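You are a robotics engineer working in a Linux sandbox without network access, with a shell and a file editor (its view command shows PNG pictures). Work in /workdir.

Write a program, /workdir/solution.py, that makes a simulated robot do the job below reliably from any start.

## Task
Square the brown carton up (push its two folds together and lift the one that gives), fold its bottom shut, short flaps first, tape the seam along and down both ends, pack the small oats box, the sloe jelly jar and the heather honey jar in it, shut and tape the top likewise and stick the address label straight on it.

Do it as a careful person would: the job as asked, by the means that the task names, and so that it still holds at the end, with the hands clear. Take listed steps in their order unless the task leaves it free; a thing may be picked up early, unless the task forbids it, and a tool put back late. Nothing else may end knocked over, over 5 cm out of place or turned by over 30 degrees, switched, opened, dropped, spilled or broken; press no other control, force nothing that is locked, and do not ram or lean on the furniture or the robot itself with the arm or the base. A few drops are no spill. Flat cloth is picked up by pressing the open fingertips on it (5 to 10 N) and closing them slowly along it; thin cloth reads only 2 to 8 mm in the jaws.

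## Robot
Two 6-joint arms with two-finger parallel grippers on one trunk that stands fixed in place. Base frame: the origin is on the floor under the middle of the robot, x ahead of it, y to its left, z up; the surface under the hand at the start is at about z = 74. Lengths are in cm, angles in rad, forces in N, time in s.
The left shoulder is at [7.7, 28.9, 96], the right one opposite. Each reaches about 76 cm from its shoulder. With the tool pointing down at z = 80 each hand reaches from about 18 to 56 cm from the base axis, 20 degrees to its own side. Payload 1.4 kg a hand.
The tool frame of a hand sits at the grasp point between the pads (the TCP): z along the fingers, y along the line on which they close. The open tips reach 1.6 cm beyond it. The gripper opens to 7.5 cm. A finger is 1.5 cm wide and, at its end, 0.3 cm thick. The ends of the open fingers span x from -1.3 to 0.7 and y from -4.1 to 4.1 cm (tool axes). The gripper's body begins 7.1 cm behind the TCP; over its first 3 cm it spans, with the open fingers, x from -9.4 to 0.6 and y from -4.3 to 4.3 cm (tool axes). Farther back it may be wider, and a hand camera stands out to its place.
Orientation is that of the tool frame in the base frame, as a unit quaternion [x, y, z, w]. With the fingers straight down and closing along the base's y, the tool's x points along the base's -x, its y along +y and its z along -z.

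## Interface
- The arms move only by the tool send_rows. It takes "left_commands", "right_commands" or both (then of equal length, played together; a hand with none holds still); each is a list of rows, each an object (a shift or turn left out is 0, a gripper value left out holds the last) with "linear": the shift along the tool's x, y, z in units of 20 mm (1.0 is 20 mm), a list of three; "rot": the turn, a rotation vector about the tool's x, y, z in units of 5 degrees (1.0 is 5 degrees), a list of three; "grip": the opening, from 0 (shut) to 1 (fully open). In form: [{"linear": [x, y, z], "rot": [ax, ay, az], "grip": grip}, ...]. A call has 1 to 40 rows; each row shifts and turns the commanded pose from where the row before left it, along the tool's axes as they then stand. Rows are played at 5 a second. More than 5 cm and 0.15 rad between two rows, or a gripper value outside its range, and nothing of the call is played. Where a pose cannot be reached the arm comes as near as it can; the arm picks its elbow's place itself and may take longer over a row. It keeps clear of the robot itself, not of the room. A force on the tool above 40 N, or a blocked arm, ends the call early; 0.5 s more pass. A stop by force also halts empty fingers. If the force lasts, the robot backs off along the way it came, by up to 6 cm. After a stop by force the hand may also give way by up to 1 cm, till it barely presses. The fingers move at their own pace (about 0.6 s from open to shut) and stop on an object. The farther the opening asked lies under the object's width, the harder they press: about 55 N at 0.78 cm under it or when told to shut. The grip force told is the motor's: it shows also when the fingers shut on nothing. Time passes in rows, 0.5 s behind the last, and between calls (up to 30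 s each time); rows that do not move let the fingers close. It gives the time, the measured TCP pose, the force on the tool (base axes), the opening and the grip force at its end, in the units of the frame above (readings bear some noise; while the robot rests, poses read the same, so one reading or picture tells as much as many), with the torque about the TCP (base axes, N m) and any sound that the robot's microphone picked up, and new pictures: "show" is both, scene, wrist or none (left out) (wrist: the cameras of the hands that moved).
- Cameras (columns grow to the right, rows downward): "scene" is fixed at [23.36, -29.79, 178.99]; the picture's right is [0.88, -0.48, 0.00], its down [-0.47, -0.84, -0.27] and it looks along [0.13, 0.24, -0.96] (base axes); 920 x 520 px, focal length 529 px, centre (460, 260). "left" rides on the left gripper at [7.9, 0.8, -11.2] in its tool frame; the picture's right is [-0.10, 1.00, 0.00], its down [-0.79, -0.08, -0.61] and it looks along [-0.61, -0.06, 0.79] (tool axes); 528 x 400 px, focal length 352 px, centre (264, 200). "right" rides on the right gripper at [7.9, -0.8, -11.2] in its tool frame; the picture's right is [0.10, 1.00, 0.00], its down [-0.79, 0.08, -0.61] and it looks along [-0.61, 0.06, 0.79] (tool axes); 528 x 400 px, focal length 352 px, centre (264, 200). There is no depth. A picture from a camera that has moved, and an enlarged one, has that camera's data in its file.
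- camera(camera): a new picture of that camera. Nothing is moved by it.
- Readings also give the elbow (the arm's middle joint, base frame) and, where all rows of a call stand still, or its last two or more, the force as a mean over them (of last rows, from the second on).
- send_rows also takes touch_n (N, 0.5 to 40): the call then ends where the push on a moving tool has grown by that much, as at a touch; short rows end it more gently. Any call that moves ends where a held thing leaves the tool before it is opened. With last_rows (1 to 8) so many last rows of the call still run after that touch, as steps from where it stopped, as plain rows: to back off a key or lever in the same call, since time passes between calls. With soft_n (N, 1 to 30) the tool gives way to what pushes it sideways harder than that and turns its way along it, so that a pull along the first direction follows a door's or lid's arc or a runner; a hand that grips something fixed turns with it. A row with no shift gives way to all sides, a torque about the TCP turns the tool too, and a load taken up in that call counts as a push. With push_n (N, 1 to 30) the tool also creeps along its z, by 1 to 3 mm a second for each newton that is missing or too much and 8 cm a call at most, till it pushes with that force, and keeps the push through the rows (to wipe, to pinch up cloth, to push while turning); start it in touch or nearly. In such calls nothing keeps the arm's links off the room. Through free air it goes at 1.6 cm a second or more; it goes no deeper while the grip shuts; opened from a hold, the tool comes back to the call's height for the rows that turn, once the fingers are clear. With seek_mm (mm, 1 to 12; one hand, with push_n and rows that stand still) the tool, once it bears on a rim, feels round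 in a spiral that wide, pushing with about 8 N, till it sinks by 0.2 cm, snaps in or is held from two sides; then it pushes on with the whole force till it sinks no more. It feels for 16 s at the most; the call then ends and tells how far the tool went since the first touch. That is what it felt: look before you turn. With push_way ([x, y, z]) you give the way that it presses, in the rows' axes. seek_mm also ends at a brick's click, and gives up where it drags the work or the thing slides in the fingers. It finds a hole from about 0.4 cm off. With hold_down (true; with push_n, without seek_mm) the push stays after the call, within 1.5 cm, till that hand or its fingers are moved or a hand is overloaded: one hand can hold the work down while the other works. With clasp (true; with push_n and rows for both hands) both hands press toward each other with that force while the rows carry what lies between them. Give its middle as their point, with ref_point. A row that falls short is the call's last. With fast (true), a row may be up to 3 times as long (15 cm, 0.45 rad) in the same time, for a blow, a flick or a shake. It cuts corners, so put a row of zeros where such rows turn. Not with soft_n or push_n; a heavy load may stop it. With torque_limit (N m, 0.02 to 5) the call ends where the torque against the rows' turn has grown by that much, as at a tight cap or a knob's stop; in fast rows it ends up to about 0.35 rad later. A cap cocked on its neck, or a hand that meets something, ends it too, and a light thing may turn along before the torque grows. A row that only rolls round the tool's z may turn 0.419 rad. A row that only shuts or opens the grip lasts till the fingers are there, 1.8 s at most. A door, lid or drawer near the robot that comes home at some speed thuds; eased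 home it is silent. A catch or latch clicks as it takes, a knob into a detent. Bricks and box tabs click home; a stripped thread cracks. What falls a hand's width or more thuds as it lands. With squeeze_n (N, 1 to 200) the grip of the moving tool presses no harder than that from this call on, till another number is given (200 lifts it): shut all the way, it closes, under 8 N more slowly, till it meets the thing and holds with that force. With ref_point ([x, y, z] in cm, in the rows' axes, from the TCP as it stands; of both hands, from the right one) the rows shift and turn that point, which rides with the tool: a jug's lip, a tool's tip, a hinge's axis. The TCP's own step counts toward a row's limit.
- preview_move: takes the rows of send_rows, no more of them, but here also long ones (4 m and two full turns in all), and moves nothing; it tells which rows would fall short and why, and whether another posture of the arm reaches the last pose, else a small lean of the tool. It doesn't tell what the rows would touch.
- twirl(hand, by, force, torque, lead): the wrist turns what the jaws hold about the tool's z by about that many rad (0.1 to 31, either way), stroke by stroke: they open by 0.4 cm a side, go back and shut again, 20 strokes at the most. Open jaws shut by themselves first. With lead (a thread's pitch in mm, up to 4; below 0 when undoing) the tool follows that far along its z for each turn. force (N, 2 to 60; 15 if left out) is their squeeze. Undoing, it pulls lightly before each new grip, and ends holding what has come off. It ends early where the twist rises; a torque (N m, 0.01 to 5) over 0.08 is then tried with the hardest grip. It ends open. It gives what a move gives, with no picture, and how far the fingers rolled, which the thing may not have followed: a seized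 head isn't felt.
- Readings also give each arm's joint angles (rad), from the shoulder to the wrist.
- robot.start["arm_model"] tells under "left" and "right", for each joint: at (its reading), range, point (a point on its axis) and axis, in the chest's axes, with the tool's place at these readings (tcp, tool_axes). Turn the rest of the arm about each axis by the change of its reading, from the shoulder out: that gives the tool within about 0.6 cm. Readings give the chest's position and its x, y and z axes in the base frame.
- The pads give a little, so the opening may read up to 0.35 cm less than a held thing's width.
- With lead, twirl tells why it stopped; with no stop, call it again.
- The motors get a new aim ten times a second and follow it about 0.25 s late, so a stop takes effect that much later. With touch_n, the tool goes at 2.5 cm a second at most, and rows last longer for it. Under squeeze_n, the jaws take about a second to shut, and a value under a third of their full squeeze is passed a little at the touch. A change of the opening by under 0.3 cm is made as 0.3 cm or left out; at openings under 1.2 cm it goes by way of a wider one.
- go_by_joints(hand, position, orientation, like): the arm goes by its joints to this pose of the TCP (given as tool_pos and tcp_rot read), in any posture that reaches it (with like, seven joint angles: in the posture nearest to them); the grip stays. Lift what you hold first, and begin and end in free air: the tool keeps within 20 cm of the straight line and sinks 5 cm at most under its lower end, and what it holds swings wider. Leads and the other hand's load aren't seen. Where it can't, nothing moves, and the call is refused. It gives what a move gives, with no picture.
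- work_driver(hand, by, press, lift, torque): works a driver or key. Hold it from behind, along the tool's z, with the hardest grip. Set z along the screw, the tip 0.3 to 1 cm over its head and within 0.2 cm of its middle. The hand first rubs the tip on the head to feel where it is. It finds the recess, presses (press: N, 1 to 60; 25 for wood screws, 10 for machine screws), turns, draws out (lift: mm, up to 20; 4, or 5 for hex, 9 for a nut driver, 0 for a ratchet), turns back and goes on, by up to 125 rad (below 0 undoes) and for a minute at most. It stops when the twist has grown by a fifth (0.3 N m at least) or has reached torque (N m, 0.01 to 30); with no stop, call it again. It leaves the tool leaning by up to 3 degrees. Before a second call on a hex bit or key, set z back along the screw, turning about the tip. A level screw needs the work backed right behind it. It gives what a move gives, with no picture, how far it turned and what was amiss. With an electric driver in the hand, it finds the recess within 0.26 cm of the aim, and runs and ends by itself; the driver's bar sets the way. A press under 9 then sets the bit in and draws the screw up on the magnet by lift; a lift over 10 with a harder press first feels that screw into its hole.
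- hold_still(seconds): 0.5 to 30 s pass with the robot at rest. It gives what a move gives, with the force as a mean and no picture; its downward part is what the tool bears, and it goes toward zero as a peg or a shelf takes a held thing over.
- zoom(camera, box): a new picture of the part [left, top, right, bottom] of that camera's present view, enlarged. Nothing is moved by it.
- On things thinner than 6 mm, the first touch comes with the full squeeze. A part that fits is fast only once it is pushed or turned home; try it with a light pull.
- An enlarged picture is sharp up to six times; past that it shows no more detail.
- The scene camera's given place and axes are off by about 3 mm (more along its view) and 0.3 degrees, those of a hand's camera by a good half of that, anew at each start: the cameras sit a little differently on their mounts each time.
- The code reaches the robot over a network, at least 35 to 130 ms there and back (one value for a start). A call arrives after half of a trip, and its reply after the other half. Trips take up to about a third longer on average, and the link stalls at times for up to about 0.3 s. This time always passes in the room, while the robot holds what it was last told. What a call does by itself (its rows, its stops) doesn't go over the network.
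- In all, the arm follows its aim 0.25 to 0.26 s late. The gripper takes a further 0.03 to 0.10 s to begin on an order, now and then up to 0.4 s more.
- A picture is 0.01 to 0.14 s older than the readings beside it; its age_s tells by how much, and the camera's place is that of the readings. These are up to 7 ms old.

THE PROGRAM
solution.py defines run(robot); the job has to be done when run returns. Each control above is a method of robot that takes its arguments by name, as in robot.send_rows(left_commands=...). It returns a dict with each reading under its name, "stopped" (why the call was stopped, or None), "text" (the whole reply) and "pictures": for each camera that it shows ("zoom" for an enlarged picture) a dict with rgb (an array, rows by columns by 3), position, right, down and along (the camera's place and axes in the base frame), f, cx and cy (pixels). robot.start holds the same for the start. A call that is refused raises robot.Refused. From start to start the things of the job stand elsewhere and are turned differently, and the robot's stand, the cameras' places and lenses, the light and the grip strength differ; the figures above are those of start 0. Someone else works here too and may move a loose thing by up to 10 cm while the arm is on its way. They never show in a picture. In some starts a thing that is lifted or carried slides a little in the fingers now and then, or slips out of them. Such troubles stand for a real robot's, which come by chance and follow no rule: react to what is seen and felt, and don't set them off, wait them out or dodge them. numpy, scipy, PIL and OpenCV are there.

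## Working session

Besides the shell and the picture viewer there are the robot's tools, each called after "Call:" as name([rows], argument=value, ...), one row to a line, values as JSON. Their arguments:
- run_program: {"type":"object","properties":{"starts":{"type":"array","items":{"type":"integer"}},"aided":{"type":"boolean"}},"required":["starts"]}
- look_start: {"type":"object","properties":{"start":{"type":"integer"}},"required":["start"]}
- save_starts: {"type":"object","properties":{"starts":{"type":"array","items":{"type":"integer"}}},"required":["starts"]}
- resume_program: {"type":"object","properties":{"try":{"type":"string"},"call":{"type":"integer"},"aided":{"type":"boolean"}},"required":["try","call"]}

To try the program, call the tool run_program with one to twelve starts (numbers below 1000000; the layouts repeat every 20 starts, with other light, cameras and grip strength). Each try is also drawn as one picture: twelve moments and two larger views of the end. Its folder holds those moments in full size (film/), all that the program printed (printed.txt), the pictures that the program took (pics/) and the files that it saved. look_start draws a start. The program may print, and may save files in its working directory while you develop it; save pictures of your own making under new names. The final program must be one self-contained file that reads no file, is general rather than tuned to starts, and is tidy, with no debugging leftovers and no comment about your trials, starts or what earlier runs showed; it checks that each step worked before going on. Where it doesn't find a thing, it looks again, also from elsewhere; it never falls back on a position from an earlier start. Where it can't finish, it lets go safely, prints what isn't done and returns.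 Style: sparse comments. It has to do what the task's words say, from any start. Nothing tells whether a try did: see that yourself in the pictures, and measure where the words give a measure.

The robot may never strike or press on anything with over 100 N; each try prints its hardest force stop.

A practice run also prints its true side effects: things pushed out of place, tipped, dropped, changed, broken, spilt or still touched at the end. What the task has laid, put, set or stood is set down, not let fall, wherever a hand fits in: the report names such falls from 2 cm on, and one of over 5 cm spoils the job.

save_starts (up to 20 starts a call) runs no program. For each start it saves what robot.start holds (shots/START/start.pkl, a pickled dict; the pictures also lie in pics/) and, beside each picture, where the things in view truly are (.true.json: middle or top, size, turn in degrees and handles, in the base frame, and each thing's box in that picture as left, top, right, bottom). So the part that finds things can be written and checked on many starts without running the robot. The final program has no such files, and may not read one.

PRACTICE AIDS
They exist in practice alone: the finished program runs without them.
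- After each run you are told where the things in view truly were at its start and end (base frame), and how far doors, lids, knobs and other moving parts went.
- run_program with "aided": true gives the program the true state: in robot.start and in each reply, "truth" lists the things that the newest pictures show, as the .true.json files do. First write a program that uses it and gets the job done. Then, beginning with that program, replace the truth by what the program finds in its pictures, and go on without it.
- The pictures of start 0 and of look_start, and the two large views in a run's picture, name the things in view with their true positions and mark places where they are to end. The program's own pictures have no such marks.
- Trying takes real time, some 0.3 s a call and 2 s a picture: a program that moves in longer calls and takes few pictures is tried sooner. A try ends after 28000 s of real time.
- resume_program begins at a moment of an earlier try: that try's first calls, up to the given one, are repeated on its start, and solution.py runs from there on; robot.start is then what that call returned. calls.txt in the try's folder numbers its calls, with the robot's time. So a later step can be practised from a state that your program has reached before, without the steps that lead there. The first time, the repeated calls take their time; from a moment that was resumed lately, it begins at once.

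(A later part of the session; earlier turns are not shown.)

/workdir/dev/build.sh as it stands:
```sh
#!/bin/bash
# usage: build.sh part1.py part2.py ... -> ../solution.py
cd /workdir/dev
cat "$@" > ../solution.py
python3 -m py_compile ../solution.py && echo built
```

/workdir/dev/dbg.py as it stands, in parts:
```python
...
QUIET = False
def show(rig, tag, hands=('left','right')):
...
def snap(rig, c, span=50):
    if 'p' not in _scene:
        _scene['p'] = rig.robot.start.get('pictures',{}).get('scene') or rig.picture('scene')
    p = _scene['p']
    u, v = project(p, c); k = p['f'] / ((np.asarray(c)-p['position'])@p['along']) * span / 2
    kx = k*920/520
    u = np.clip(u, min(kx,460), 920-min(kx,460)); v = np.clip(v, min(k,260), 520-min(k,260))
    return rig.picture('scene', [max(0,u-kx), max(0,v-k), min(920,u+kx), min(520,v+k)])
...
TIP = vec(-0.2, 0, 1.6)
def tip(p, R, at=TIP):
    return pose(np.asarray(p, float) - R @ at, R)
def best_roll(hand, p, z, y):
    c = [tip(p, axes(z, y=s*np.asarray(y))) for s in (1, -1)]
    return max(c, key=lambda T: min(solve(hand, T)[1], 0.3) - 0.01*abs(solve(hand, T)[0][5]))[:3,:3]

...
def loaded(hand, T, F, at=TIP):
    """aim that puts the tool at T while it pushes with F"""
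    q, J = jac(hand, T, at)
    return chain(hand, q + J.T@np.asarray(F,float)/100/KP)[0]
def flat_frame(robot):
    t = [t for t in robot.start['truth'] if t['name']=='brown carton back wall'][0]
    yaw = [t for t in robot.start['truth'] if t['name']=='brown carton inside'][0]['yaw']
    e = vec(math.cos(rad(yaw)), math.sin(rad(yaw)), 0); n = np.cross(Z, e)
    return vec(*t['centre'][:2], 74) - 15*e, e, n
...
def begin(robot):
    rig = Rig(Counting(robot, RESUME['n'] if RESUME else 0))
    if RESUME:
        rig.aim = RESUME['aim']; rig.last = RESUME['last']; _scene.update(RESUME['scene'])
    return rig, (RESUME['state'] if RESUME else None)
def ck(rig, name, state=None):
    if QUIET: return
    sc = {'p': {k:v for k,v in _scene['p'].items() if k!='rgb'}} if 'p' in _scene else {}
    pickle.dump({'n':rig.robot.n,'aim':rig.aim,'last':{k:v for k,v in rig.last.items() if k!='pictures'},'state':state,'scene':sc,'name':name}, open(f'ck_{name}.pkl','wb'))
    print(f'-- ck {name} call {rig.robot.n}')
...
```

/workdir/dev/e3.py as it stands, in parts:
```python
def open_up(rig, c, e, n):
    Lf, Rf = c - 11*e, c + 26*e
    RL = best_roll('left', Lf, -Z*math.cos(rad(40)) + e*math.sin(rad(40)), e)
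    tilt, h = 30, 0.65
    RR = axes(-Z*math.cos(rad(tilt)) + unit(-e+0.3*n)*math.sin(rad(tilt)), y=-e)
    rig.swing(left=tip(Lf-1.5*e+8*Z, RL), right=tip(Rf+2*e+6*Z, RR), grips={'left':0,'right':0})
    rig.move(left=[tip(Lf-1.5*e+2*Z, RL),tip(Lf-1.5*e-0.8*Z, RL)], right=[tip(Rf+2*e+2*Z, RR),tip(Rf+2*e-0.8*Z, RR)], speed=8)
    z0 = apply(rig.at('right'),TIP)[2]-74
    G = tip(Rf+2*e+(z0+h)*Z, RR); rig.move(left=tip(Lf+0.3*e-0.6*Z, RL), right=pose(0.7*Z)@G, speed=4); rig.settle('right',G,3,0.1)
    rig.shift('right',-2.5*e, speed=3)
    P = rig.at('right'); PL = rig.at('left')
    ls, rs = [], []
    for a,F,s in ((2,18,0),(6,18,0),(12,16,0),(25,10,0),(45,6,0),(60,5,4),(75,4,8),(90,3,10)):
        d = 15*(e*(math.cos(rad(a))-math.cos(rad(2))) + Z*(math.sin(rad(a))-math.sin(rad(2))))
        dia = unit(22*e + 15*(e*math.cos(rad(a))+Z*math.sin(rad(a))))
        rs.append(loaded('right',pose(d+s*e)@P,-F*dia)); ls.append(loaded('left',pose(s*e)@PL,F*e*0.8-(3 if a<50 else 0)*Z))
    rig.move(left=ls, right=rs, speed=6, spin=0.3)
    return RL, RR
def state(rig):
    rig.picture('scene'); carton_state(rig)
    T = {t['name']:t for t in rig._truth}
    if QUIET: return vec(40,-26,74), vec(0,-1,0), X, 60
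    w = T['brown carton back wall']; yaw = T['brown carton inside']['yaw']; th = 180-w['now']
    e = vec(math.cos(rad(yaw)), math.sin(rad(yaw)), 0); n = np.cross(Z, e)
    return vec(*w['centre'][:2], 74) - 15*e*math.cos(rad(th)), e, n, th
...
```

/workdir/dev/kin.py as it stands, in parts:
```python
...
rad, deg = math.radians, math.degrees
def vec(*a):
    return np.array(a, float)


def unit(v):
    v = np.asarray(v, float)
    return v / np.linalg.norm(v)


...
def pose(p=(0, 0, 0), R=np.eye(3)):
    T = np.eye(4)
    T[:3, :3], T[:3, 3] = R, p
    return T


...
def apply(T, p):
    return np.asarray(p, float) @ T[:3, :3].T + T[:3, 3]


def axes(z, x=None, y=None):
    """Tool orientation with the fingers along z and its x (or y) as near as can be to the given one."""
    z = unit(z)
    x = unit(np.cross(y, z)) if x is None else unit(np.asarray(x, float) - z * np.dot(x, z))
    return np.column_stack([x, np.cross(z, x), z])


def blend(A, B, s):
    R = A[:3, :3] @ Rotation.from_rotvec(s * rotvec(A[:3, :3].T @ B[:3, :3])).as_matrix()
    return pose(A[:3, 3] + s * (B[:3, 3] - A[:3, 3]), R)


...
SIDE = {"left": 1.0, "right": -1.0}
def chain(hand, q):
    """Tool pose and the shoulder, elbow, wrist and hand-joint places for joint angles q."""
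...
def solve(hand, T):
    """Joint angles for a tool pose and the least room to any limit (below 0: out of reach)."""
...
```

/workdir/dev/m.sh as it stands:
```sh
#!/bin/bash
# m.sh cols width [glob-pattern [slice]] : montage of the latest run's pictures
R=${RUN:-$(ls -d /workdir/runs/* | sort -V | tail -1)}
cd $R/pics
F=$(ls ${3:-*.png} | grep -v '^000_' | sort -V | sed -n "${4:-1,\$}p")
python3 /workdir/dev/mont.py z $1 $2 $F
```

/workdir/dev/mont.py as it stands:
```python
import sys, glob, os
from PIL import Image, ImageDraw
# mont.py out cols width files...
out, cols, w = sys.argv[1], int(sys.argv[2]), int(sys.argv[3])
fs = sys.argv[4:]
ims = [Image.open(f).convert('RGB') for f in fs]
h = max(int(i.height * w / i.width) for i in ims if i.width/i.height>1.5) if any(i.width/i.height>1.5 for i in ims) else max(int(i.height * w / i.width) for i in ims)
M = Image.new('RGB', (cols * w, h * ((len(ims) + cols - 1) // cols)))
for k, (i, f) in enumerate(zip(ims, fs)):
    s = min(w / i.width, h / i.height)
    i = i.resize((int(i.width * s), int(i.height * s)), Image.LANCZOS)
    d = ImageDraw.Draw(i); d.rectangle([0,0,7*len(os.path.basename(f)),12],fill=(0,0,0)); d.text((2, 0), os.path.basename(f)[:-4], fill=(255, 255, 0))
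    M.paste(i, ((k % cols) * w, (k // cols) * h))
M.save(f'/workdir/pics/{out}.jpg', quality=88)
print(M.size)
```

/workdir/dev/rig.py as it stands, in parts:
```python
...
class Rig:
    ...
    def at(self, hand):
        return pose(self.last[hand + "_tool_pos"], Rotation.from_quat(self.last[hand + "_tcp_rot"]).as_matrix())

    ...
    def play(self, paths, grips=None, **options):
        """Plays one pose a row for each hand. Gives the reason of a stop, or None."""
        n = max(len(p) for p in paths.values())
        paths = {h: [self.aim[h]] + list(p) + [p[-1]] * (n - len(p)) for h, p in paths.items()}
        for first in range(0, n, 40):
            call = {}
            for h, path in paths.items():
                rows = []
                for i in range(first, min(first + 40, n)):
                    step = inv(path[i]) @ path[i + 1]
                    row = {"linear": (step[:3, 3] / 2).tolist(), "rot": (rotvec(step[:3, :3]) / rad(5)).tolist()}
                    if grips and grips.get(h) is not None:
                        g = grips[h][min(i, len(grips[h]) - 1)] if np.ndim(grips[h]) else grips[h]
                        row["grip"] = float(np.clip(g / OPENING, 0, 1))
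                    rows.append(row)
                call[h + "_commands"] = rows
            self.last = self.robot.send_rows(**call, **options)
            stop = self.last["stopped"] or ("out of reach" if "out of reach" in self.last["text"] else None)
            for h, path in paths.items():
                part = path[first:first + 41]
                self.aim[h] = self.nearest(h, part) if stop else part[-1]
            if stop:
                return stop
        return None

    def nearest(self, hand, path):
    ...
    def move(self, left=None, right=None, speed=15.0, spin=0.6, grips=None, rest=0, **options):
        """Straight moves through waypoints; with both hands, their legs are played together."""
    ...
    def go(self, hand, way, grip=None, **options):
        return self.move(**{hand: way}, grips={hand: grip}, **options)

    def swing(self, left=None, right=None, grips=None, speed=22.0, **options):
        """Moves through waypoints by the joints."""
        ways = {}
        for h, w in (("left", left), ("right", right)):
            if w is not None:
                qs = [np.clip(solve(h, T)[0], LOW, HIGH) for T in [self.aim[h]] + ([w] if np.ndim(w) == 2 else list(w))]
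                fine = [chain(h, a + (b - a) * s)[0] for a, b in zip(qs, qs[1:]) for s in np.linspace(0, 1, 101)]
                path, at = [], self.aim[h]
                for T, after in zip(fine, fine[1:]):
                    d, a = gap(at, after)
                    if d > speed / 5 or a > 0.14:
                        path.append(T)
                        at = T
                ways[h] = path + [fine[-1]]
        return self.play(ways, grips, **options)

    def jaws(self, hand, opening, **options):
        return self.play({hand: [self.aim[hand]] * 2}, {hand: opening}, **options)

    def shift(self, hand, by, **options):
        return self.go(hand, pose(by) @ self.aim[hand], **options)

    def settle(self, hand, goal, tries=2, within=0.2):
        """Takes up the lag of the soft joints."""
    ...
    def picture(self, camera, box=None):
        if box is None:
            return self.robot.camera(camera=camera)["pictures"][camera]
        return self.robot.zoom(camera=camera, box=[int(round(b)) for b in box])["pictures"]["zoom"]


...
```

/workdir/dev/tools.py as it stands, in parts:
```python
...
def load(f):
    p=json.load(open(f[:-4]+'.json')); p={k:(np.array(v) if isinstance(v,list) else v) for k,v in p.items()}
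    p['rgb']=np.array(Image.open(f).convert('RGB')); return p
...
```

View /workdir/pics/z.jpg

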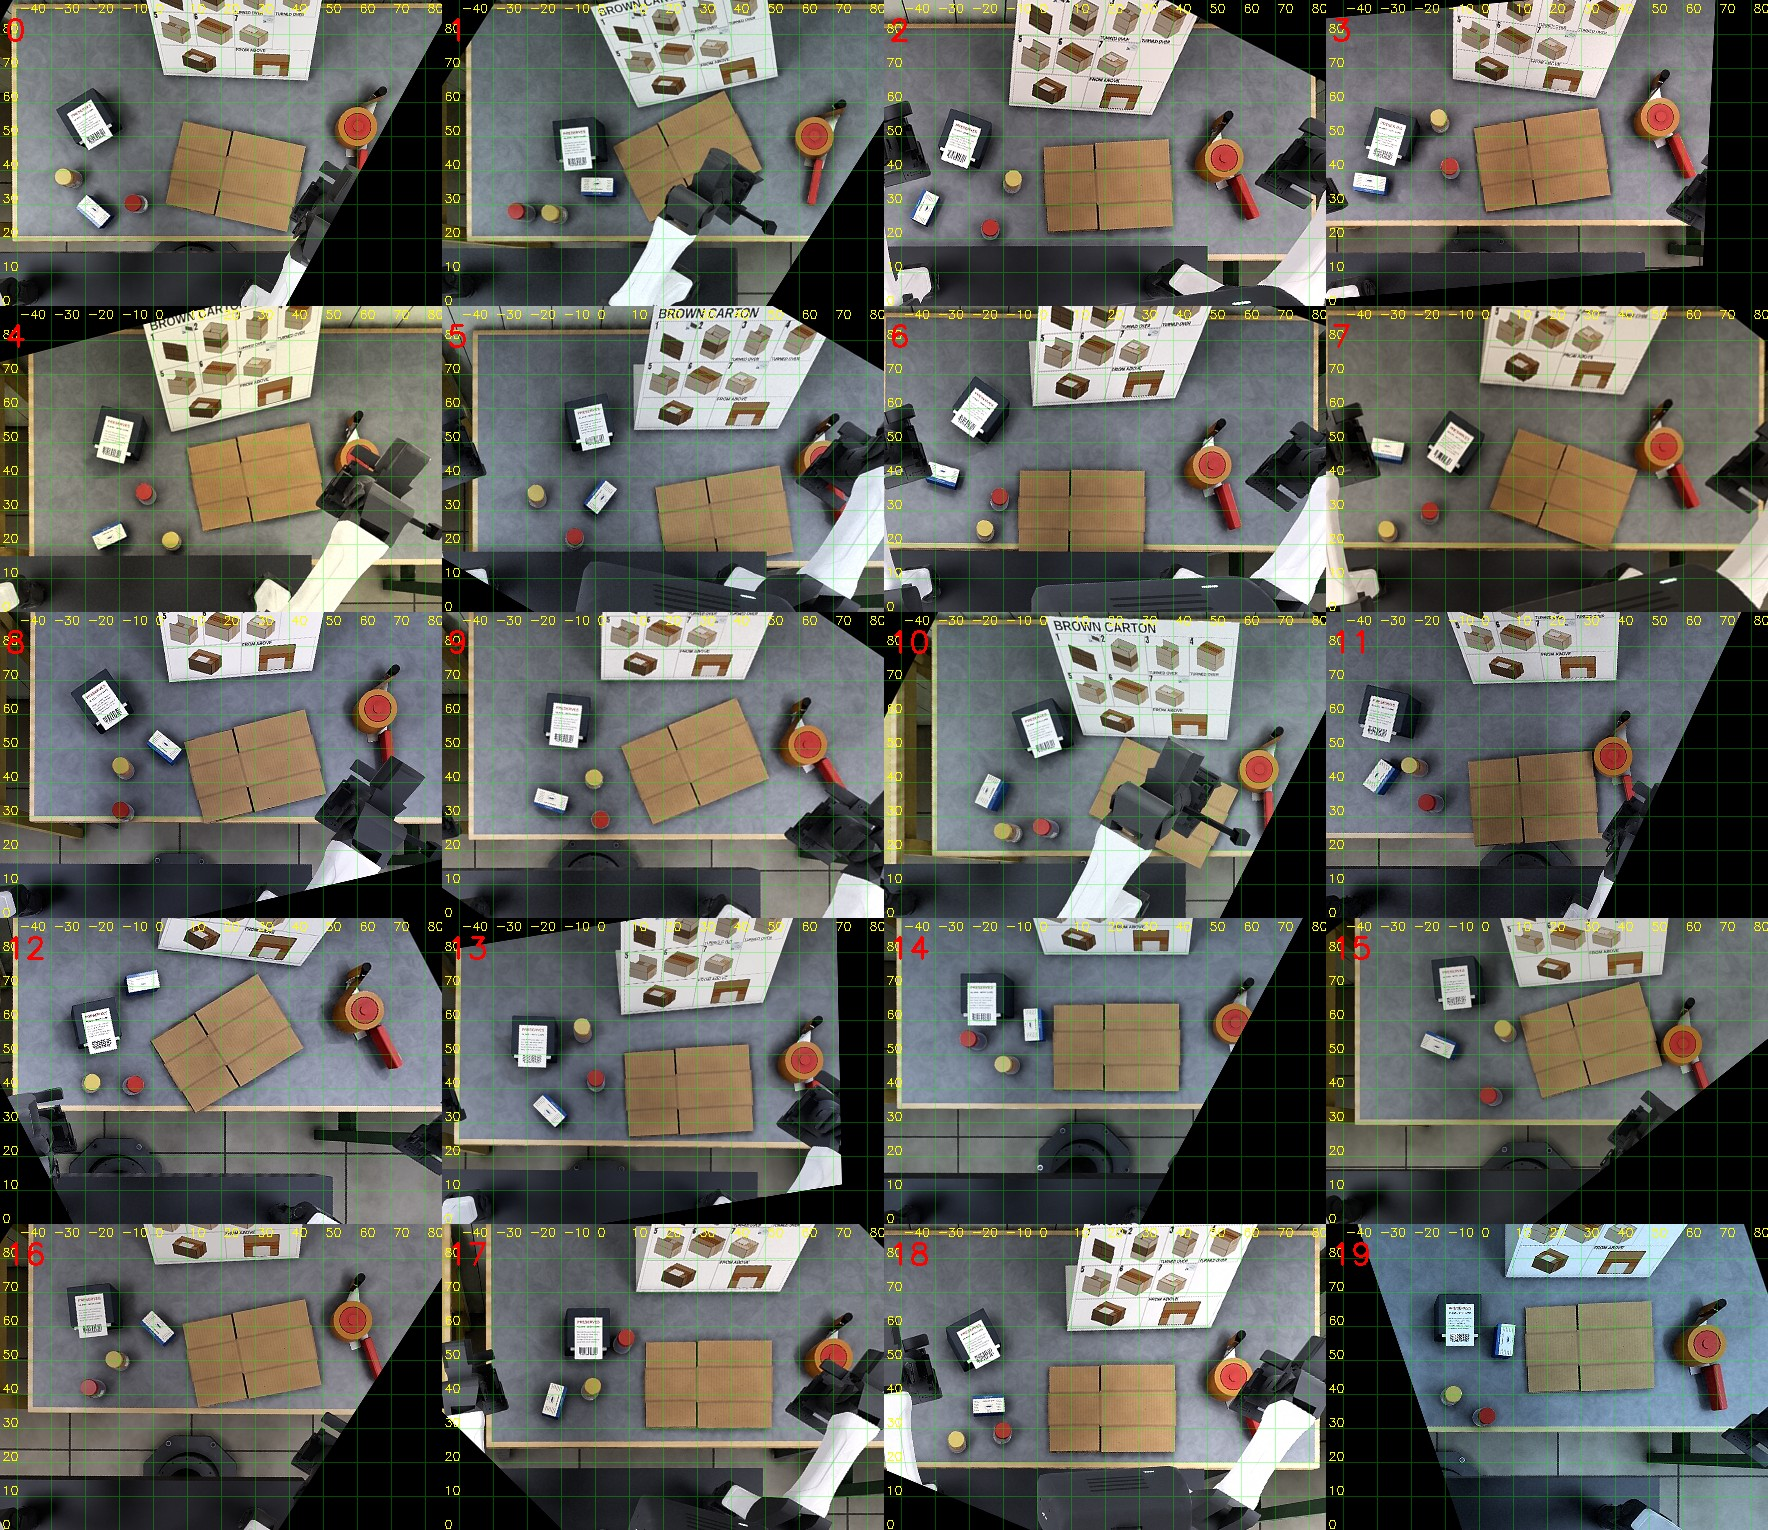

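```bash
cd /workdir/dev; cat >> dbg.py <<'EOF'

def carton_true(rig):
    """frame (a: left to right, b: front to back, c) and wall angle from the truth of the newest picture"""
    T = {t['name'][13:]:t for t in rig._truth if t['name'].startswith('brown carton')}
    th = [t['now'] if k != 'back wall' else 180-t['now'] for k,t in T.items() if k.endswith('wall')]
    def parts(x):
        a, b, c = Rotation.from_rotvec(x[3:6]).as_matrix().T; c = -c
        s = a*math.cos(x[6]) + b*math.sin(x[6]); m = a*math.sin(x[6]) - b*math.cos(x[6])
        W = {'front':(-7.5*s,-b,5.08),'back':(7.5*s,b,5.08),'left':(-11*a,-m,4.62),'right':(11*a,m,4.62)}
        out = []
        for k,t in T.items():
            w = k.split()
            if k == '': out.append(x[:3]+W['front'][0]+0.175*W['front'][1]-t['centre'])
            elif k.endswith('wall'): out.append(x[:3]+W[w[0]][0]+0.175*W[w[0]][1]-t['centre'])
            elif k.endswith('flap'):
                up = c if w[1]=='top' else -c; o,nrm,h = W[w[0]]; f = rad(t['now'])
                out.append(x[:3]+o+h*up+3.8*(up*math.cos(f)-nrm*math.sin(f))+0.175*(nrm*math.cos(f)+up*math.sin(f))-t['centre'])
        return np.r_[np.concatenate(out), [10*(x[6]-rad(v)) for v in th]]
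    best = min((least_squares(parts, np.r_[40,-20,82,r,1.3]) for r in Rotation.random(6,random_state=1).as_rotvec()), key=lambda s:s.cost)
    a, b, c = Rotation.from_rotvec(best.x[3:6]).as_matrix().T
    flaps = {k.split()[0][0].replace('b','k')+k.split()[1][0].upper():t['now'] for k,t in T.items() if k.endswith('flap')}
    print(f"   carton o{np.round(best.x[:3],1)} yaw{deg(math.atan2(a[1],a[0])):.0f} c{np.round(-c,2)} th{deg(best.x[6]):.1f} cost{best.cost:.2f}", ' '.join(f'{k}={v:.0f}' for k,v in sorted(flaps.items(), key=lambda kv:kv[0][::-1])))
    return best.x[:3], a, b, -c, best.x[6], flaps
def spy(rig, fake=None):
    rig.picture('scene')
    return fake if QUIET else carton_true(rig)
EOF
python3 - <<'EOF'
s=open('e3.py').read()
s=s[:s.index('def state')].replace("(90,3,10)):","(90,3,10),(105,3,10),(118,3,10)):")
open('e_open.py','w').write(s)
EOF
cat > e6.py <<'EOF'

def run(robot):
    rig, st = begin(robot)
    c, e, n = flat_frame(robot)
    RL, RR = open_up(rig, c, e, n); show(rig,'open'); spy(rig)
    P = rig.at('right'); B = c+21*e
    rig.move(left=[pose(-3*e+2*Z)@rig.aim['left'], pose(-8*e+14*Z)@rig.aim['left']], right=[pose(7*e+1.5*Z)@P, pose(19*e+0*Z)@P], speed=10)
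    rig.shift('right', 12*Z)
    o, a, b, cc, th, fl = spy(rig, (vec(40,-28,80), e, Z, n, rad(55), {}))
    ck(rig,'lying')
    hinge = o + 7.5*(a*math.cos(th)+b*math.sin(th)) - 5.08*cc + 0.17*b
    def pinch(hinge, tilt, sgn, depth=3.6, off=0):
        z = cc*math.cos(rad(tilt)) - Z*math.sin(rad(tilt)); up = np.cross(z, -a); up *= np.sign(up@(Z+cc))
        return pose(hinge - depth*z + off*up, axes(z, x=sgn*a))
    goal = vec(42,-26,74); top = goal + 7*cc + 17.6*Z
    best = None
    for hand in SIDE:
        for sgn in (1,-1):
            for tilt in (35,45,55):
                way = [pinch(hinge,tilt,sgn,10,-2.5), pinch(hinge,tilt,sgn,3.6,-2.0), pinch(hinge,tilt,sgn), pinch(hinge+8*Z+2*cc,60,sgn), pinch(top+3.5*Z-4*cc,95,sgn), pinch(top,90,sgn)]
                sc = min(0.25, min(solve(hand,T)[1] for T in way)) - tilt/500
                if best is None or sc > best[0]: best = (sc, hand, sgn, tilt, way)
    sc, hand, sgn, tilt, way = best; print(sc, hand, sgn, tilt)
    rig.swing(**{hand:[pose(8*Z)@way[0]]}, grips={hand:7.5})
    rig.go(hand, way[:2], speed=8); show(rig,'in',(hand,)); snap(rig, o, 50); rig.picture(hand)
    rig.go(hand, way[2], speed=5); rig.jaws(hand, 0, squeeze_n=25); show(rig,'pinch',(hand,)); spy(rig)
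    rig.go(hand, way[3], speed=8); spy(rig)
    rig.go(hand, way[4], speed=8); show(rig,'hang',(hand,)); spy(rig); snap(rig, o+5*Z, 55)
    rig.go(hand, way[5], speed=4); show(rig,'down',(hand,)); spy(rig)
    rig.jaws(hand, 4); rig.shift(hand, 6.5*Z); rig.swing(**{hand:chain(hand,vec(-0.4,-0.3,1.75,1.3,1.3,-1.0))[0]}); spy(rig); snap(rig, goal+15*Z, 45)
    ck(rig,'stand')
EOF
./build.sh kin.py rig.py dbg.py e_open.py e6.py && python3 mock.py 0
```

```text
built
MOCK call 9 right room -0.09 [-0.8   0.47  1.24  1.62  1.06 -0.68] [ 31.9 -48.3  99.8]
-0.12990211685183098 right -1 45
MOCK call 20 right room -0.04 [-0.03  0.54  1.12  1.57  1.56  1.75] [ 45.2 -26.7  98.7]
MOCK call 23 right room -0.01 [-0.03  0.54  1.12  1.55  1.56  1.75] [ 45.8 -26.8  98.2]
MOCK call 26 right room -0.17 [-0.04  0.67  0.77  1.7   1.57  1.74] [ 48.8 -27.5 101.7]Traceback (most recent call last):
  File "/workdir/dev/mock.py", line 43, in <module>
    m = Mock(int(sys.argv[1]), start); sol.run(m); print('mock time', round(m.t), 'calls', m.n)
                                       ~~~~~~~^^^
  File "/workdir/solution.py", line 457, in run
    rig.jaws(hand, 4); rig.shift(hand, 6.5*Z); rig.swing(**{hand:chain(hand,vec(-0.4,-0.3,1.75,1.3,1.3,-1.0))[0]}); spy(rig); snap(rig, goal+15*Z, 45)
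                                               ~~~~~~~~~^^^^^^^^^^^^^^^^^^^^^^^^^^^^^^^^^^^^^^^^^^^^^^^^^^^^^^^^^^
  File "/workdir/solution.py", line 198, in swing
    return self.play(ways, grips, **options)
           ~~~~~~~~~^^^^^^^^^^^^^^^^^^^^^^^^
  File "/workdir/solution.py", line 151, in play
    self.last = self.robot.send_rows(**call, **options)
                ~~~~~~~~~~~~~~~~~~~~^^^^^^^^^^^^^^^^^^^
  File "/workdir/solution.py", line 348, in g
    out = f(**k); s.n += 1
  File "/workdir/dev/mock.py", line 30, in send_rows
    assert np.linalg.norm(l) <= 5.001 and np.linalg.norm(a) <= 0.1501, (l, a)
           ^^^^^^^^^^^^^^^^^^^^^^^^^^^^^^^^^^^^^^^^^^^^^^^^^^^^^^^^^^
AssertionError: (array([ 0.66,  3.91, -0.45]), array([-0.16,  0.03, -0.  ]))
```

```bash
cd /workdir/dev; python3 - <<'EOF'
s=open('rig.py').read()
s=s.replace("""                fine = [chain(h, a + (b - a) * s)[0] for a, b in zip(qs, qs[1:]) for s in np.linspace(0, 1, 101)]
""","""                fine = [blend(self.aim[h], chain(h, qs[0])[0], s) for s in np.linspace(0, 1, 21)]
                fine += [chain(h, a + (b - a) * s)[0] for a, b in zip(qs, qs[1:]) for s in np.linspace(0, 1, 101)]
""")
open('rig.py','w').write(s)
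s=open('e6.py').read()
s=s.replace("goal = vec(42,-26,74); top = goal + 7*cc + 17.6*Z","goal = vec(42,-26,74); foot = goal - 6.8*cc\n    over = lambda be: foot + (13.6*math.sin(rad(be))-17.6*math.cos(rad(be)))*cc + (17.6*math.sin(rad(be))+13.6*math.cos(rad(be)))*Z")
s=s.replace("pinch(hinge+8*Z+2*cc,60,sgn), pinch(top+3.5*Z-4*cc,95,sgn), pinch(top,90,sgn)]","pinch(over(52)+0.5*Z,72,sgn), pinch(over(65),78,sgn), pinch(over(78),83,sgn), pinch(over(90),85,sgn)]")
s=s.replace("rig.go(hand, way[5], speed=4); show","rig.go(hand, way[5], speed=5); spy(rig); rig.go(hand, way[6], speed=4); show")
s=s.replace("rig.jaws(hand, 4); rig.shift(hand, 6.5*Z);","rig.jaws(hand, 4); rig.go(hand, pinch(over(90)+1*Z,65,sgn,10));")
s=s.replace("rig.shift('right', 12*Z)","rig.shift('right', 7*Z)")
open('e6.py','w').write(s)
EOF
./build.sh kin.py rig.py dbg.py e_open.py e6.py && python3 mock.py 0
```

```text
built
0.12695540739448308 right 1 55
mock time 39 calls 31
```

Call:
run_program(starts=[0], aided=true)

```text
start 0: the program ran to its end; ended at 47 s after 33 calls; force stops 1, the hardest at 40 N; side effects: none; picture: runs/016_start0/film.png
truly, at the start (base frame, cm): brown carton middle [39.6, -16.6, 74.2], turned -102.0 degrees; small oats box middle [27.4, 16.5, 75.8], turned 49.0 degrees; brown carton inside top [35.2, -15.6, 81.8], turned -102.0 degrees; sloe jelly jar middle [29.7, 4.3, 77.1], turned 36.0 degrees; heather honey jar middle [37.1, 23.5, 77.1], turned -93.0 degrees; address label middle [51.0, 15.4, 81.5], turned -59.0 degrees; brown carton left bottom flap middle [32.0, -11.3, 74.8], turned to 0.0 degrees (shut 90.0, open 0.0); brown carton front bottom flap middle [30.9, -14.6, 74.2], turned to 0.0 degrees (shut 90.0, open 0.0);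 brown carton left wall middle [40.3, -13.1, 74.8], turned to 2.0 degrees (shut 90.0, open 0.0); brown carton left top flap middle [48.6, -15.0, 74.8], turned to 0.0 degrees (shut 90.0, open 0.0); brown carton back bottom flap middle [27.7, -29.3, 75.1], turned to 0.0 degrees (shut 90.0, open 0.0); brown carton front top flap middle [48.2, -18.5, 74.2], turned to 0.0 degrees (shut 90.0, open 0.0); label feeder middle [53.2, 16.7, 77.7], turned -59.0 degrees; brown carton back wall middle [36.3, -31.2, 75.1], turned to 178.0 degrees (shut 90.0, open 0.0); brown carton back top flap middle [45.0, -33.1, 75.1], turned to 0.0 degrees (shut 90.0, open 0.0)
truly, at the end (base frame, cm): brown carton middle [39.9, -19.3, 74.2], turned -97.0 degrees; small oats box middle [27.4, 16.5, 75.8], turned 49.0 degrees; brown carton inside top [35.4, -18.7, 81.8], turned -97.0 degrees; sloe jelly jar middle [29.7, 4.3, 77.1], turned 36.0 degrees; heather honey jar middle [37.1, 23.5, 77.1], turned -93.0 degrees; address label middle [51.0, 15.4, 81.5], turned -59.0 degrees; brown carton left wall middle [40.3, -15.8, 74.8], turned to 2.0 degrees (shut 90.0, open 0.0); brown carton left top flap middle [48.7, -16.9, 74.8], turned to 0.3 degrees (shut 90.0, open 0.0); brown carton left bottom flap middle [31.9, -14.7, 74.8], turned to 0.3 degrees (shut 90.0, open 0.0); brown carton front top flap middle [48.7, -20.4, 74.2], turned to 0.0 degrees (shut 90.0, open 0.0); brown carton front bottom flap middle [31.1, -18.2, 74.2], turned to 0.0 degrees (shut 90.0, open 0.0); label feeder middle [53.2, 16.7, 77.7], turned -59.0 degrees; brown carton back bottom flap middle [29.1, -33.0, 75.1], turned to 0.4 degrees (shut 90.0, open 0.0); brown carton back wall middle [37.9, -34.2, 75.1],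 turned to 178.0 degrees (shut 90.0, open 0.0); brown carton back top flap middle [46.7, -35.3, 75.1], turned to 0.3 degrees (shut 90.0, open 0.0); carton leaflet middle [76.3, -24.5, 87.3], turned -92.0 degrees
truly, parts that move: brown carton left bottom flap turns from 90 (shut) to 0 (open) degrees: 0 at the start, 0 to 0.3 on the way, 0.3 at the end; brown carton front bottom flap turns from 90 (shut) to 0 (open) degrees: 0 at the start, 0 to 0 on the way, 0 at the end; brown carton left wall turns from 90 (shut) to 0 (open) degrees: 2 at the start, 2 to 2 on the way, 2 at the end; brown carton left top flap turns from 90 (shut) to 0 (open) degrees: 0 at the start, 0 to 0.3 on the way, 0.3 at the end; brown carton back bottom flap turns from 90 (shut) to 0 (open) degrees: 0 at the start, 0 to 0.4 on the way, 0.4 at the end; brown carton front top flap turns from 90 (shut) to 0 (open) degrees: 0 at the start, 0 to 0 on the way, 0 at the end; brown carton back wall turns from 90 (shut) to 0 (open) degrees: 178 at the start, 178 to 178 on the way, 178 at the end; brown carton back top flap turns from 90 (shut) to 0 (open) degrees: 0 at the start, 0 to 0.3 on the way, 0.3 at the end
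[16.1] open | l [42.2 -7.6 75.8] e[ 1.5 -0.2  0. ] r10.1 F[1 0 0] w0.00 | r [ 35.5 -43.1  89.2] e[ 1.4 -4.7 -0.5] r12.8 F[0 1 0] w0.00 STOP stopped in row 28 (left hand): the force on the tool passed its limit at 40 N (the readings are from after the // stops so far: 1, the hardest at 40 N
   carton o[ 39.  -27.   74.7] yaw-100 c[ 0.98 -0.18  0.  ] th2.0 cost0.01 fB=0 kB=0 lB=0 fT=0 kT=0 lT=0
   carton o[ 39.  -27.   74.7] yaw-100 c[ 0.98 -0.18  0.  ] th2.0 cost0.01 fB=0 kB=0 lB=0 fT=0 kT=0 lT=0
-- ck lying call 12
-0.1340023101577531 right 1 55
[25.5] in | r [ 26.7 -36.7  85.1] e[ 1.7 -4.6  0.1] r10.7 F[0 2 1] w7.47 // right hand out of reach, approached as far as the arm can: row 2 (row 2: joint 3 at its end (1 is at the shoulder); short by 0.4 cm and 0.0 rad) // stops so far: 1, the hardest at 40 N
[32.9] pinch | r [ 32.4 -38.9  78.4] e[ 1.8 -5.8  0.4] r10.5 F[-1  1  0] w0.00 // stops so far: 1, the hardest at 40 N
   carton o[ 38.9 -26.7  74.7] yaw-97 c[ 0.99 -0.13  0.  ] th2.0 cost0.01 fB=0 kB=0 lB=0 fT=0 kT=0 lT=0
   carton o[ 38.9 -26.7  74.7] yaw-97 c[ 0.99 -0.13  0.  ] th2.0 cost0.01 fB=0 kB=0 lB=0 fT=0 kT=0 lT=0
[38.3] hang | r [ 40.1 -27.8  98.5] e[ 0.7 -2.3 -0.7] r11.3 F[-2  0 -1] w0.00 // stops so far: 1, the hardest at 40 N
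   carton o[ 38.9 -26.7  74.7] yaw-97 c[ 0.99 -0.13  0.  ] th2.0 cost0.01 fB=0 kB=0 lB=0 fT=0 kT=0 lT=0
   carton o[ 38.9 -26.7  74.7] yaw-97 c[ 0.99 -0.13  0.  ] th2.0 cost0.01 fB=0 kB=0 lB=0 fT=0 kT=0 lT=0
[42.5] down | r [ 49.4 -30.1  95.5] e[ 1.  -3.   0.3] r10.9 F[-4  1 -2] w0.00 // stops so far: 1, the hardest at 40 N
   carton o[ 38.9 -26.7  74.7] yaw-97 c[ 0.99 -0.13  0.  ] th2.0 cost0.01 fB=0 kB=0 lB=0 fT=0 kT=0 lT=0
   carton o[ 38.9 -26.7  74.7] yaw-97 c[ 0.99 -0.13  0.  ] th2.0 cost0.01 fB=0 kB=0 lB=0 fT=0 kT=0 lT=0
-- ck stand call 33
```

```bash
cd /workdir/dev; ./m.sh 4 400 '*[mt].png'
```

```text
(1600, 226)
```

View /workdir/pics/z.jpg

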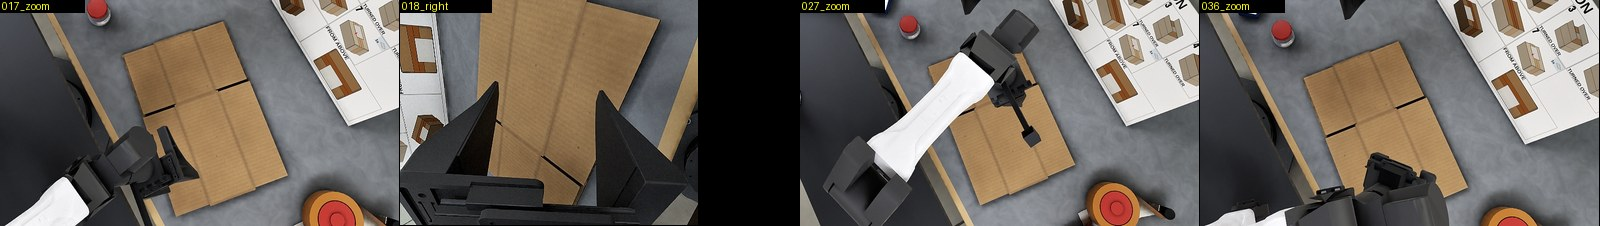

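```bash
cd /workdir/dev; python3 - <<'EOF'
import pickle
L=pickle.load(open('/workdir/runs/016_start0/log.pkl','rb'))
print(L[0]['last']['text'][:1500])
EOF
head -9 ../runs/016_start0/calls.txt | tr '\n' ';'; echo; diff <(sed -n '/^def open_up/,/return RL/p' ../runs/010_start0/solution.py) <(sed -n '/^def open_up/,/return RL/p' ../runs/016_start0/solution.py); head -3 ../runs/010_start0/printed.txt | cut -c1-250; ls ../runs/016_start0/film; python3 mont.py z 4 460 $(ls ../runs/016_start0/film/* | head -4)
```

```text
time: 16.1
left_tool_pos: [42.18, -7.61, 75.77]
left_tcp_rot: [0.063, 0.954, -0.29, -0.035]
left_contact_force: [0.7, 0.1, 0.0]
left_ft_torque: [0.06, -0.01, -0.04]
left_width: 0.0
left_grip_force: 42.8
left_joint angles: [0.604, 1.161, 0.0, 1.056, 0.66, 1.035, 0.545]
left_elbow: [27.57, 15.12, 106.5]
right_tool_pos: [35.52, -43.06, 89.17]
right_tcp_rot: [0.068, 0.975, 0.158, 0.138]
right_contact_force: [0.2, 0.7, 0.4]
right_ft_torque: [-0.09, 0.01, -0.01]
right_width: 0.0
right_grip_force: 38.4
right_joint angles: [-0.574, 0.304, 0.0, 1.847, 0.897, 1.159, -0.414]
right_elbow: [14.29, -35.41, 121.2]
left joints allow a turn about the tool's z of: [2.618, -1.396]
right joints allow a turn about the tool's z of: [2.618, -1.571]
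chest position: [0.0, -0.0, 96.0]
chest axes: [[1.0, 0.0, 0.0], [0.0, 1.0, 0.0], [0.0, 0.0, 1.0]]
stops so far: 1, the hardest at 40 N
stopped in row 28 (left hand): the force on the tool passed its limit at 40 N (the readings are from after the stop); the commanded pose is now the measured one
1 2.7 s send_rows;2 4.6 s send_rows;3 5.8 s send_rows;4 6.6 s send_rows;5 7.5 s send_rows;6 8.3 s send_rows;7 9.9 s send_rows;8 16.1 s send_rows;9 16.3 s camera;
13c13
<     for a,F,s in ((2,18,0),(6,18,0),(12,16,0),(25,10,0),(45,6,0),(60,5,4),(75,4,8),(90,3,10)):
---
>     for a,F,s in ((2,18,0),(6,18,0),(12,16,0),(25,10,0),(45,6,0),(60,5,4),(75,4,8),(90,3,10),(105,3,10),(118,3,10)):
[16.1] open | l [ 40.8 -12.8  75.8] e[ 1.3  2.5 -0.4] r4.8 F[-1  7  1] w0.00 | r [ 34.9 -38.   90.7] e[ 0.2 -1.2  0.3] r2.5 F[ 0 -5  7] w0.00
   truth:  front[38.2, -24.7, 74.3] yaw-103.0 tilt1 lw=82.9 rw=82.9 lBf=0.0 lTf=0.0 kw=97.1 rBf=-0.0 rTf=-0.0 kBf=0.0 fBf=0.1 kTf=0.0
released from 90
00_0s.png
01_6s.png
02_16s.png
03_16s.png
04_21s.png
05_28s.png
06_37s.png
07_38s.png
08_41s.png
09_43s.png
10_47s.png
11_47s.png
(1840, 287)
```

View /workdir/pics/z.jpg

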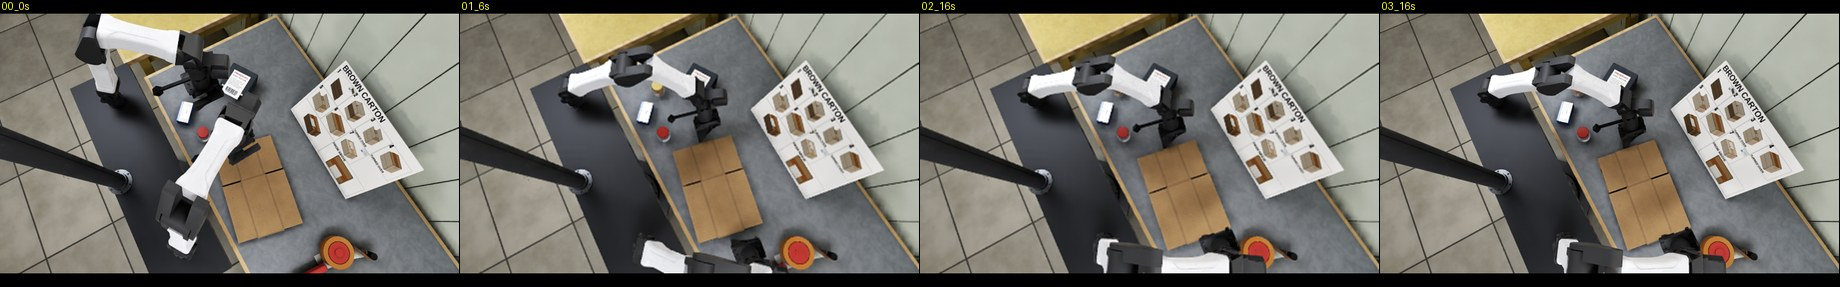

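```bash
cd /workdir/dev; python3 - <<'EOF'
s=open('rig.py').read()
s=s.replace("""            if stop:
                return stop
        return None
""","""            if "commanded pose is now the measured one" in self.last["text"]:
                self.aim = {h: self.at(h) for h in SIDE}
            if stop:
                return stop
        return None
""")
open('rig.py','w').write(s)
EOF
cat > e_open.py <<'EOF'

def open_up(rig, c, e, n):
    A, B, C = c - 11*e, c + 11*e, c + 26*e
    RL = best_roll('left', A, -Z*math.cos(rad(38)) + e*math.sin(rad(38)), e)
    RR = axes(-Z*math.cos(rad(35)) + unit(-e+0.3*n)*math.sin(rad(35)), y=-e)
    hook = vec(-0.2, -3.75, 1.6)
    rig.swing(left=tip(A-1.2*e+7*Z, RL), right=tip(C+1.8*e+6*Z, RR, hook), grips={'left':0,'right':7.5})
    rig.move(left=[tip(A-1.2*e+1*Z, RL), loaded('left',tip(A-1.2*e+0.2*Z, RL),-7*Z)], right=[tip(C+1.8*e+1*Z, RR, hook), loaded('right',tip(C+1.8*e+0.2*Z, RR, hook),-5*Z,hook)], speed=8)
    show(rig,'down')
    p = apply(rig.at('right'),hook); PL = rig.at('left'); print('tips', p-C, apply(PL,TIP)-A)
    G = tip(C+1.8*e+(p[2]-74+0.2)*Z, RR, hook); rig.go('right', pose(0.3*Z)@G, speed=4); rig.settle('right',G,2,0.15)
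    show(rig,'set'); print('tip', apply(rig.at('right'),hook)-C)
    rig.shift('right',-3*e, speed=4); show(rig,'in'); print('tip', apply(rig.at('right'),hook)-C)
    P = rig.at('right')
    rs = []
    for a,F in ((2,8),(8,8),(20,6),(35,4),(55,3),(75,3),(90,3),(102,3)):
        d = 15*(e*(math.cos(rad(a))-math.cos(rad(2))) + Z*(math.sin(rad(a))-math.sin(rad(2))))
        dia = unit(22*e + 15*(e*math.cos(rad(a))+Z*math.sin(rad(a))))
        rs.append(loaded('right',pose(d)@P,-F*dia,hook))
    rig.move(left=[loaded('left',PL,4*e-7*Z)], right=rs[:3], speed=6, spin=0.3); show(rig,'20'); spy(rig)
    rig.move(right=rs[3:], speed=8, spin=0.3)
    return RL, RR
EOF
python3 - <<'EOF'
s=open('/workdir/dev/e6.py').read()
s=s.replace("right=[pose(7*e+1.5*Z)@P, pose(19*e+0*Z)@P]","right=[pose(7*e+1.5*Z)@P, pose(17*e+1*Z)@P]").replace("rig.shift('right', 7*Z)","rig.shift('right', 5*Z)")
s=s.replace("    ck(rig,'lying')\n","    ck(rig,'lying')\n    if th < 0.3: return\n")
open('/workdir/dev/e6.py','w').write(s)
EOF
./build.sh kin.py rig.py dbg.py e_open.py e6.py && python3 mock.py 0
```

```text
built
tips [-0.84 -2.09 -0.68] [-0.59  3.08 -3.06]
tip [-0.37 -1.76 -0.48]
tip [ 0.25  1.17 -0.48]
0.12695540739448308 right 1 55
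mock time 37 calls 33
```

Call:
run_program(starts=[0], aided=true)

```text
start 0: the program ran to its end; ended at 20 s after 13 calls; force stops 0; side effects: none; picture: runs/017_start0/film.png
truly, at the start (base frame, cm): brown carton middle [39.6, -16.6, 74.2], turned -102.0 degrees; small oats box middle [27.4, 16.5, 75.8], turned 49.0 degrees; brown carton inside top [35.2, -15.6, 81.8], turned -102.0 degrees; sloe jelly jar middle [29.7, 4.3, 77.1], turned 36.0 degrees; heather honey jar middle [37.1, 23.5, 77.1], turned -93.0 degrees; address label middle [51.0, 15.4, 81.5], turned -59.0 degrees; brown carton left bottom flap middle [32.0, -11.3, 74.8], turned to 0.0 degrees (shut 90.0, open 0.0); brown carton front bottom flap middle [30.9, -14.6, 74.2], turned to 0.0 degrees (shut 90.0, open 0.0); brown carton left wall middle [40.3, -13.1, 74.8], turned to 2.0 degrees (shut 90.0, open 0.0); brown carton left top flap middle [48.6, -15.0, 74.8], turned to 0.0 degrees (shut 90.0, open 0.0); brown carton back bottom flap middle [27.7, -29.3, 75.1], turned to 0.0 degrees (shut 90.0, open 0.0); brown carton front top flap middle [48.2, -18.5, 74.2], turned to 0.0 degrees (shut 90.0, open 0.0); label feeder middle [53.2, 16.7, 77.7], turned -59.0 degrees; brown carton back wall middle [36.3, -31.2, 75.1], turned to 178.0 degrees (shut 90.0, open 0.0); brown carton back top flap middle [45.0, -33.1, 75.1], turned to 0.0 degrees (shut 90.0, open 0.0)
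truly, at the end (base frame, cm): brown carton middle [41.1, -14.0, 74.2], turned -92.0 degrees; small oats box middle [27.4, 16.5, 75.8], turned 49.0 degrees; brown carton inside top [36.6, -13.9, 81.8], turned -92.0 degrees; sloe jelly jar middle [29.7, 4.3, 77.1], turned 36.0 degrees; heather honey jar middle [37.1, 23.5, 77.1], turned -93.0 degrees; address label middle [51.0, 15.4, 81.5], turned -59.0 degrees; brown carton left wall middle [41.2, -10.5, 74.8], turned to 2.0 degrees (shut 90.0, open 0.0); label feeder middle [53.2, 16.7, 77.7], turned -59.0 degrees; brown carton left bottom flap middle [32.7, -10.3, 74.8], turned to 0.2 degrees (shut 90.0, open 0.0); brown carton left top flap middle [49.7, -10.8, 74.8], turned to 0.2 degrees (shut 90.0, open 0.0); brown carton front bottom flap middle [32.2, -13.8, 74.2], turned to 0.2 degrees (shut 90.0, open 0.0); brown carton front top flap middle [49.9, -14.3, 74.2], turned to 0.2 degrees (shut 90.0, open 0.0); brown carton back wall middle [40.6, -29.0, 75.1], turned to 178.0 degrees (shut 90.0, open 0.0); red tape gun middle [47.3, -58.9, 76.9], turned -5.0 degrees; brown carton back bottom flap middle [31.7, -28.7, 75.1], turned to 0.5 degrees (shut 90.0, open 0.0); brown carton right top flap middle [49.0, -32.8, 74.4], turned to -0.1 degrees (shut 90.0, open 0.0)
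truly, parts that move: brown carton left bottom flap turns from 90 (shut) to 0 (open) degrees: 0 at the start, 0 to 0.2 on the way, 0.2 at the end; brown carton front bottom flap turns from 90 (shut) to 0 (open) degrees: 0 at the start, 0 to 0.2 on the way, 0.2 at the end; brown carton left wall turns from 90 (shut) to 0 (open) degrees: 2 at the start, 2 to 2.1 on the way, 2 at the end; brown carton left top flap turns from 90 (shut) to 0 (open) degrees: 0 at the start, 0 to 0.2 on the way, 0.2 at the end; brown carton back bottom flap turns from 90 (shut) to 0 (open) degrees: 0 at the start, 0 to 0.5 on the way, 0.5 at the end; brown carton front top flap turns from 90 (shut) to 0 (open) degrees: 0 at the start, 0 to 0.2 on the way, 0.2 at the end; brown carton back wall turns from 90 (shut) to 0 (open) degrees: 178 at the start, 177.9 to 178 on the way, 178 at the end; brown carton back top flap turns from 90 (shut) to 0 (open) degrees: 0 at the start, 0 to 0.5 on the way, 0.5 at the end
[4.5] down | l [41.7 -3.2 75.5] e[ 0.6 -1.4  3.2] r4.1 F[-4  1  7] w0.00 | r [ 33.2 -41.5  77.5] e[0.3 0.1 1. ] r1.0 F[0 1 6] w7.47
tips [-0.45 -2.02  0.3 ] [0.02 1.62 0.22]
[7.4] set | l [41.7 -3.2 75.5] e[ 0.6 -1.4  3.2] r4.1 F[-3  2  8] w0.00 | r [ 33.4 -41.4  78. ] e[-0.3  0.2  0. ] r1.0 F[-2  1  0] w7.50
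tip [-0.26 -1.81  0.67]
[8.8] in | l [41.7 -3.2 75.5] e[ 0.6 -1.4  3.2] r4.2 F[-3  1  7] w0.00 | r [ 34.2 -39.3  77.6] e[-0.2 -0.6 -0.3] r1.2 F[ 0 -3  0] w7.50
tip [0.5  0.27 0.34]
[11.0] 20 | l [41.5 -3.4 75.6] e[ 1.  -0.2  2.4] r2.7 F[0 3 7] w0.00 | r [ 34.2 -37.9  81.7] e[ 0.3 -2.2 -1.2] r5.6 F[ 0 -5  0] w7.50
   carton o[ 37.9 -22.5  76.6] yaw-102 c[ 0.98 -0.21  0.  ] th1.9 cost0.01 fB=0 kB=0 lB=0 fT=0 kT=0 lT=0
[14.9] open | l [41.5 -3.4 75.6] e[ 1.  -0.2  2.3] r2.7 F[-1  2  5] w0.00 | r [ 41.6 -28.   93.1] e[ 3.9 -7.1  1.4] r18.5 F[ -4 -21  15] w7.50
   carton o[ 41.6 -19.2  85.6] yaw-89 c[1.   0.02 0.  ] th2.2 cost0.02 fB=-0 kB=0 lB=0 fT=-0 kT=0 lT=0
   carton o[ 40.8 -21.5  74.7] yaw-92 c[ 1.   -0.03 -0.  ] th2.0 cost0.01 fB=0 kB=0 lB=0 fT=0 kT=0 lT=0
-- ck lying call 13
```

```bash
cd /workdir/dev; ./m.sh 4 460 '*[mt].png'
```

```text
Traceback (most recent call last):
  File "/workdir/dev/mont.py", line 7, in <module>
    h = max(int(i.height * w / i.width) for i in ims if i.width/i.height>1.5) if any(i.width/i.height>1.5 for i in ims) else max(int(i.height * w / i.width) for i in ims)
                                                                                                                             ~~~^^^^^^^^^^^^^^^^^^^^^^^^^^^^^^^^^^^^^^^^^^
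ValueError: max() iterable argument is empty
```

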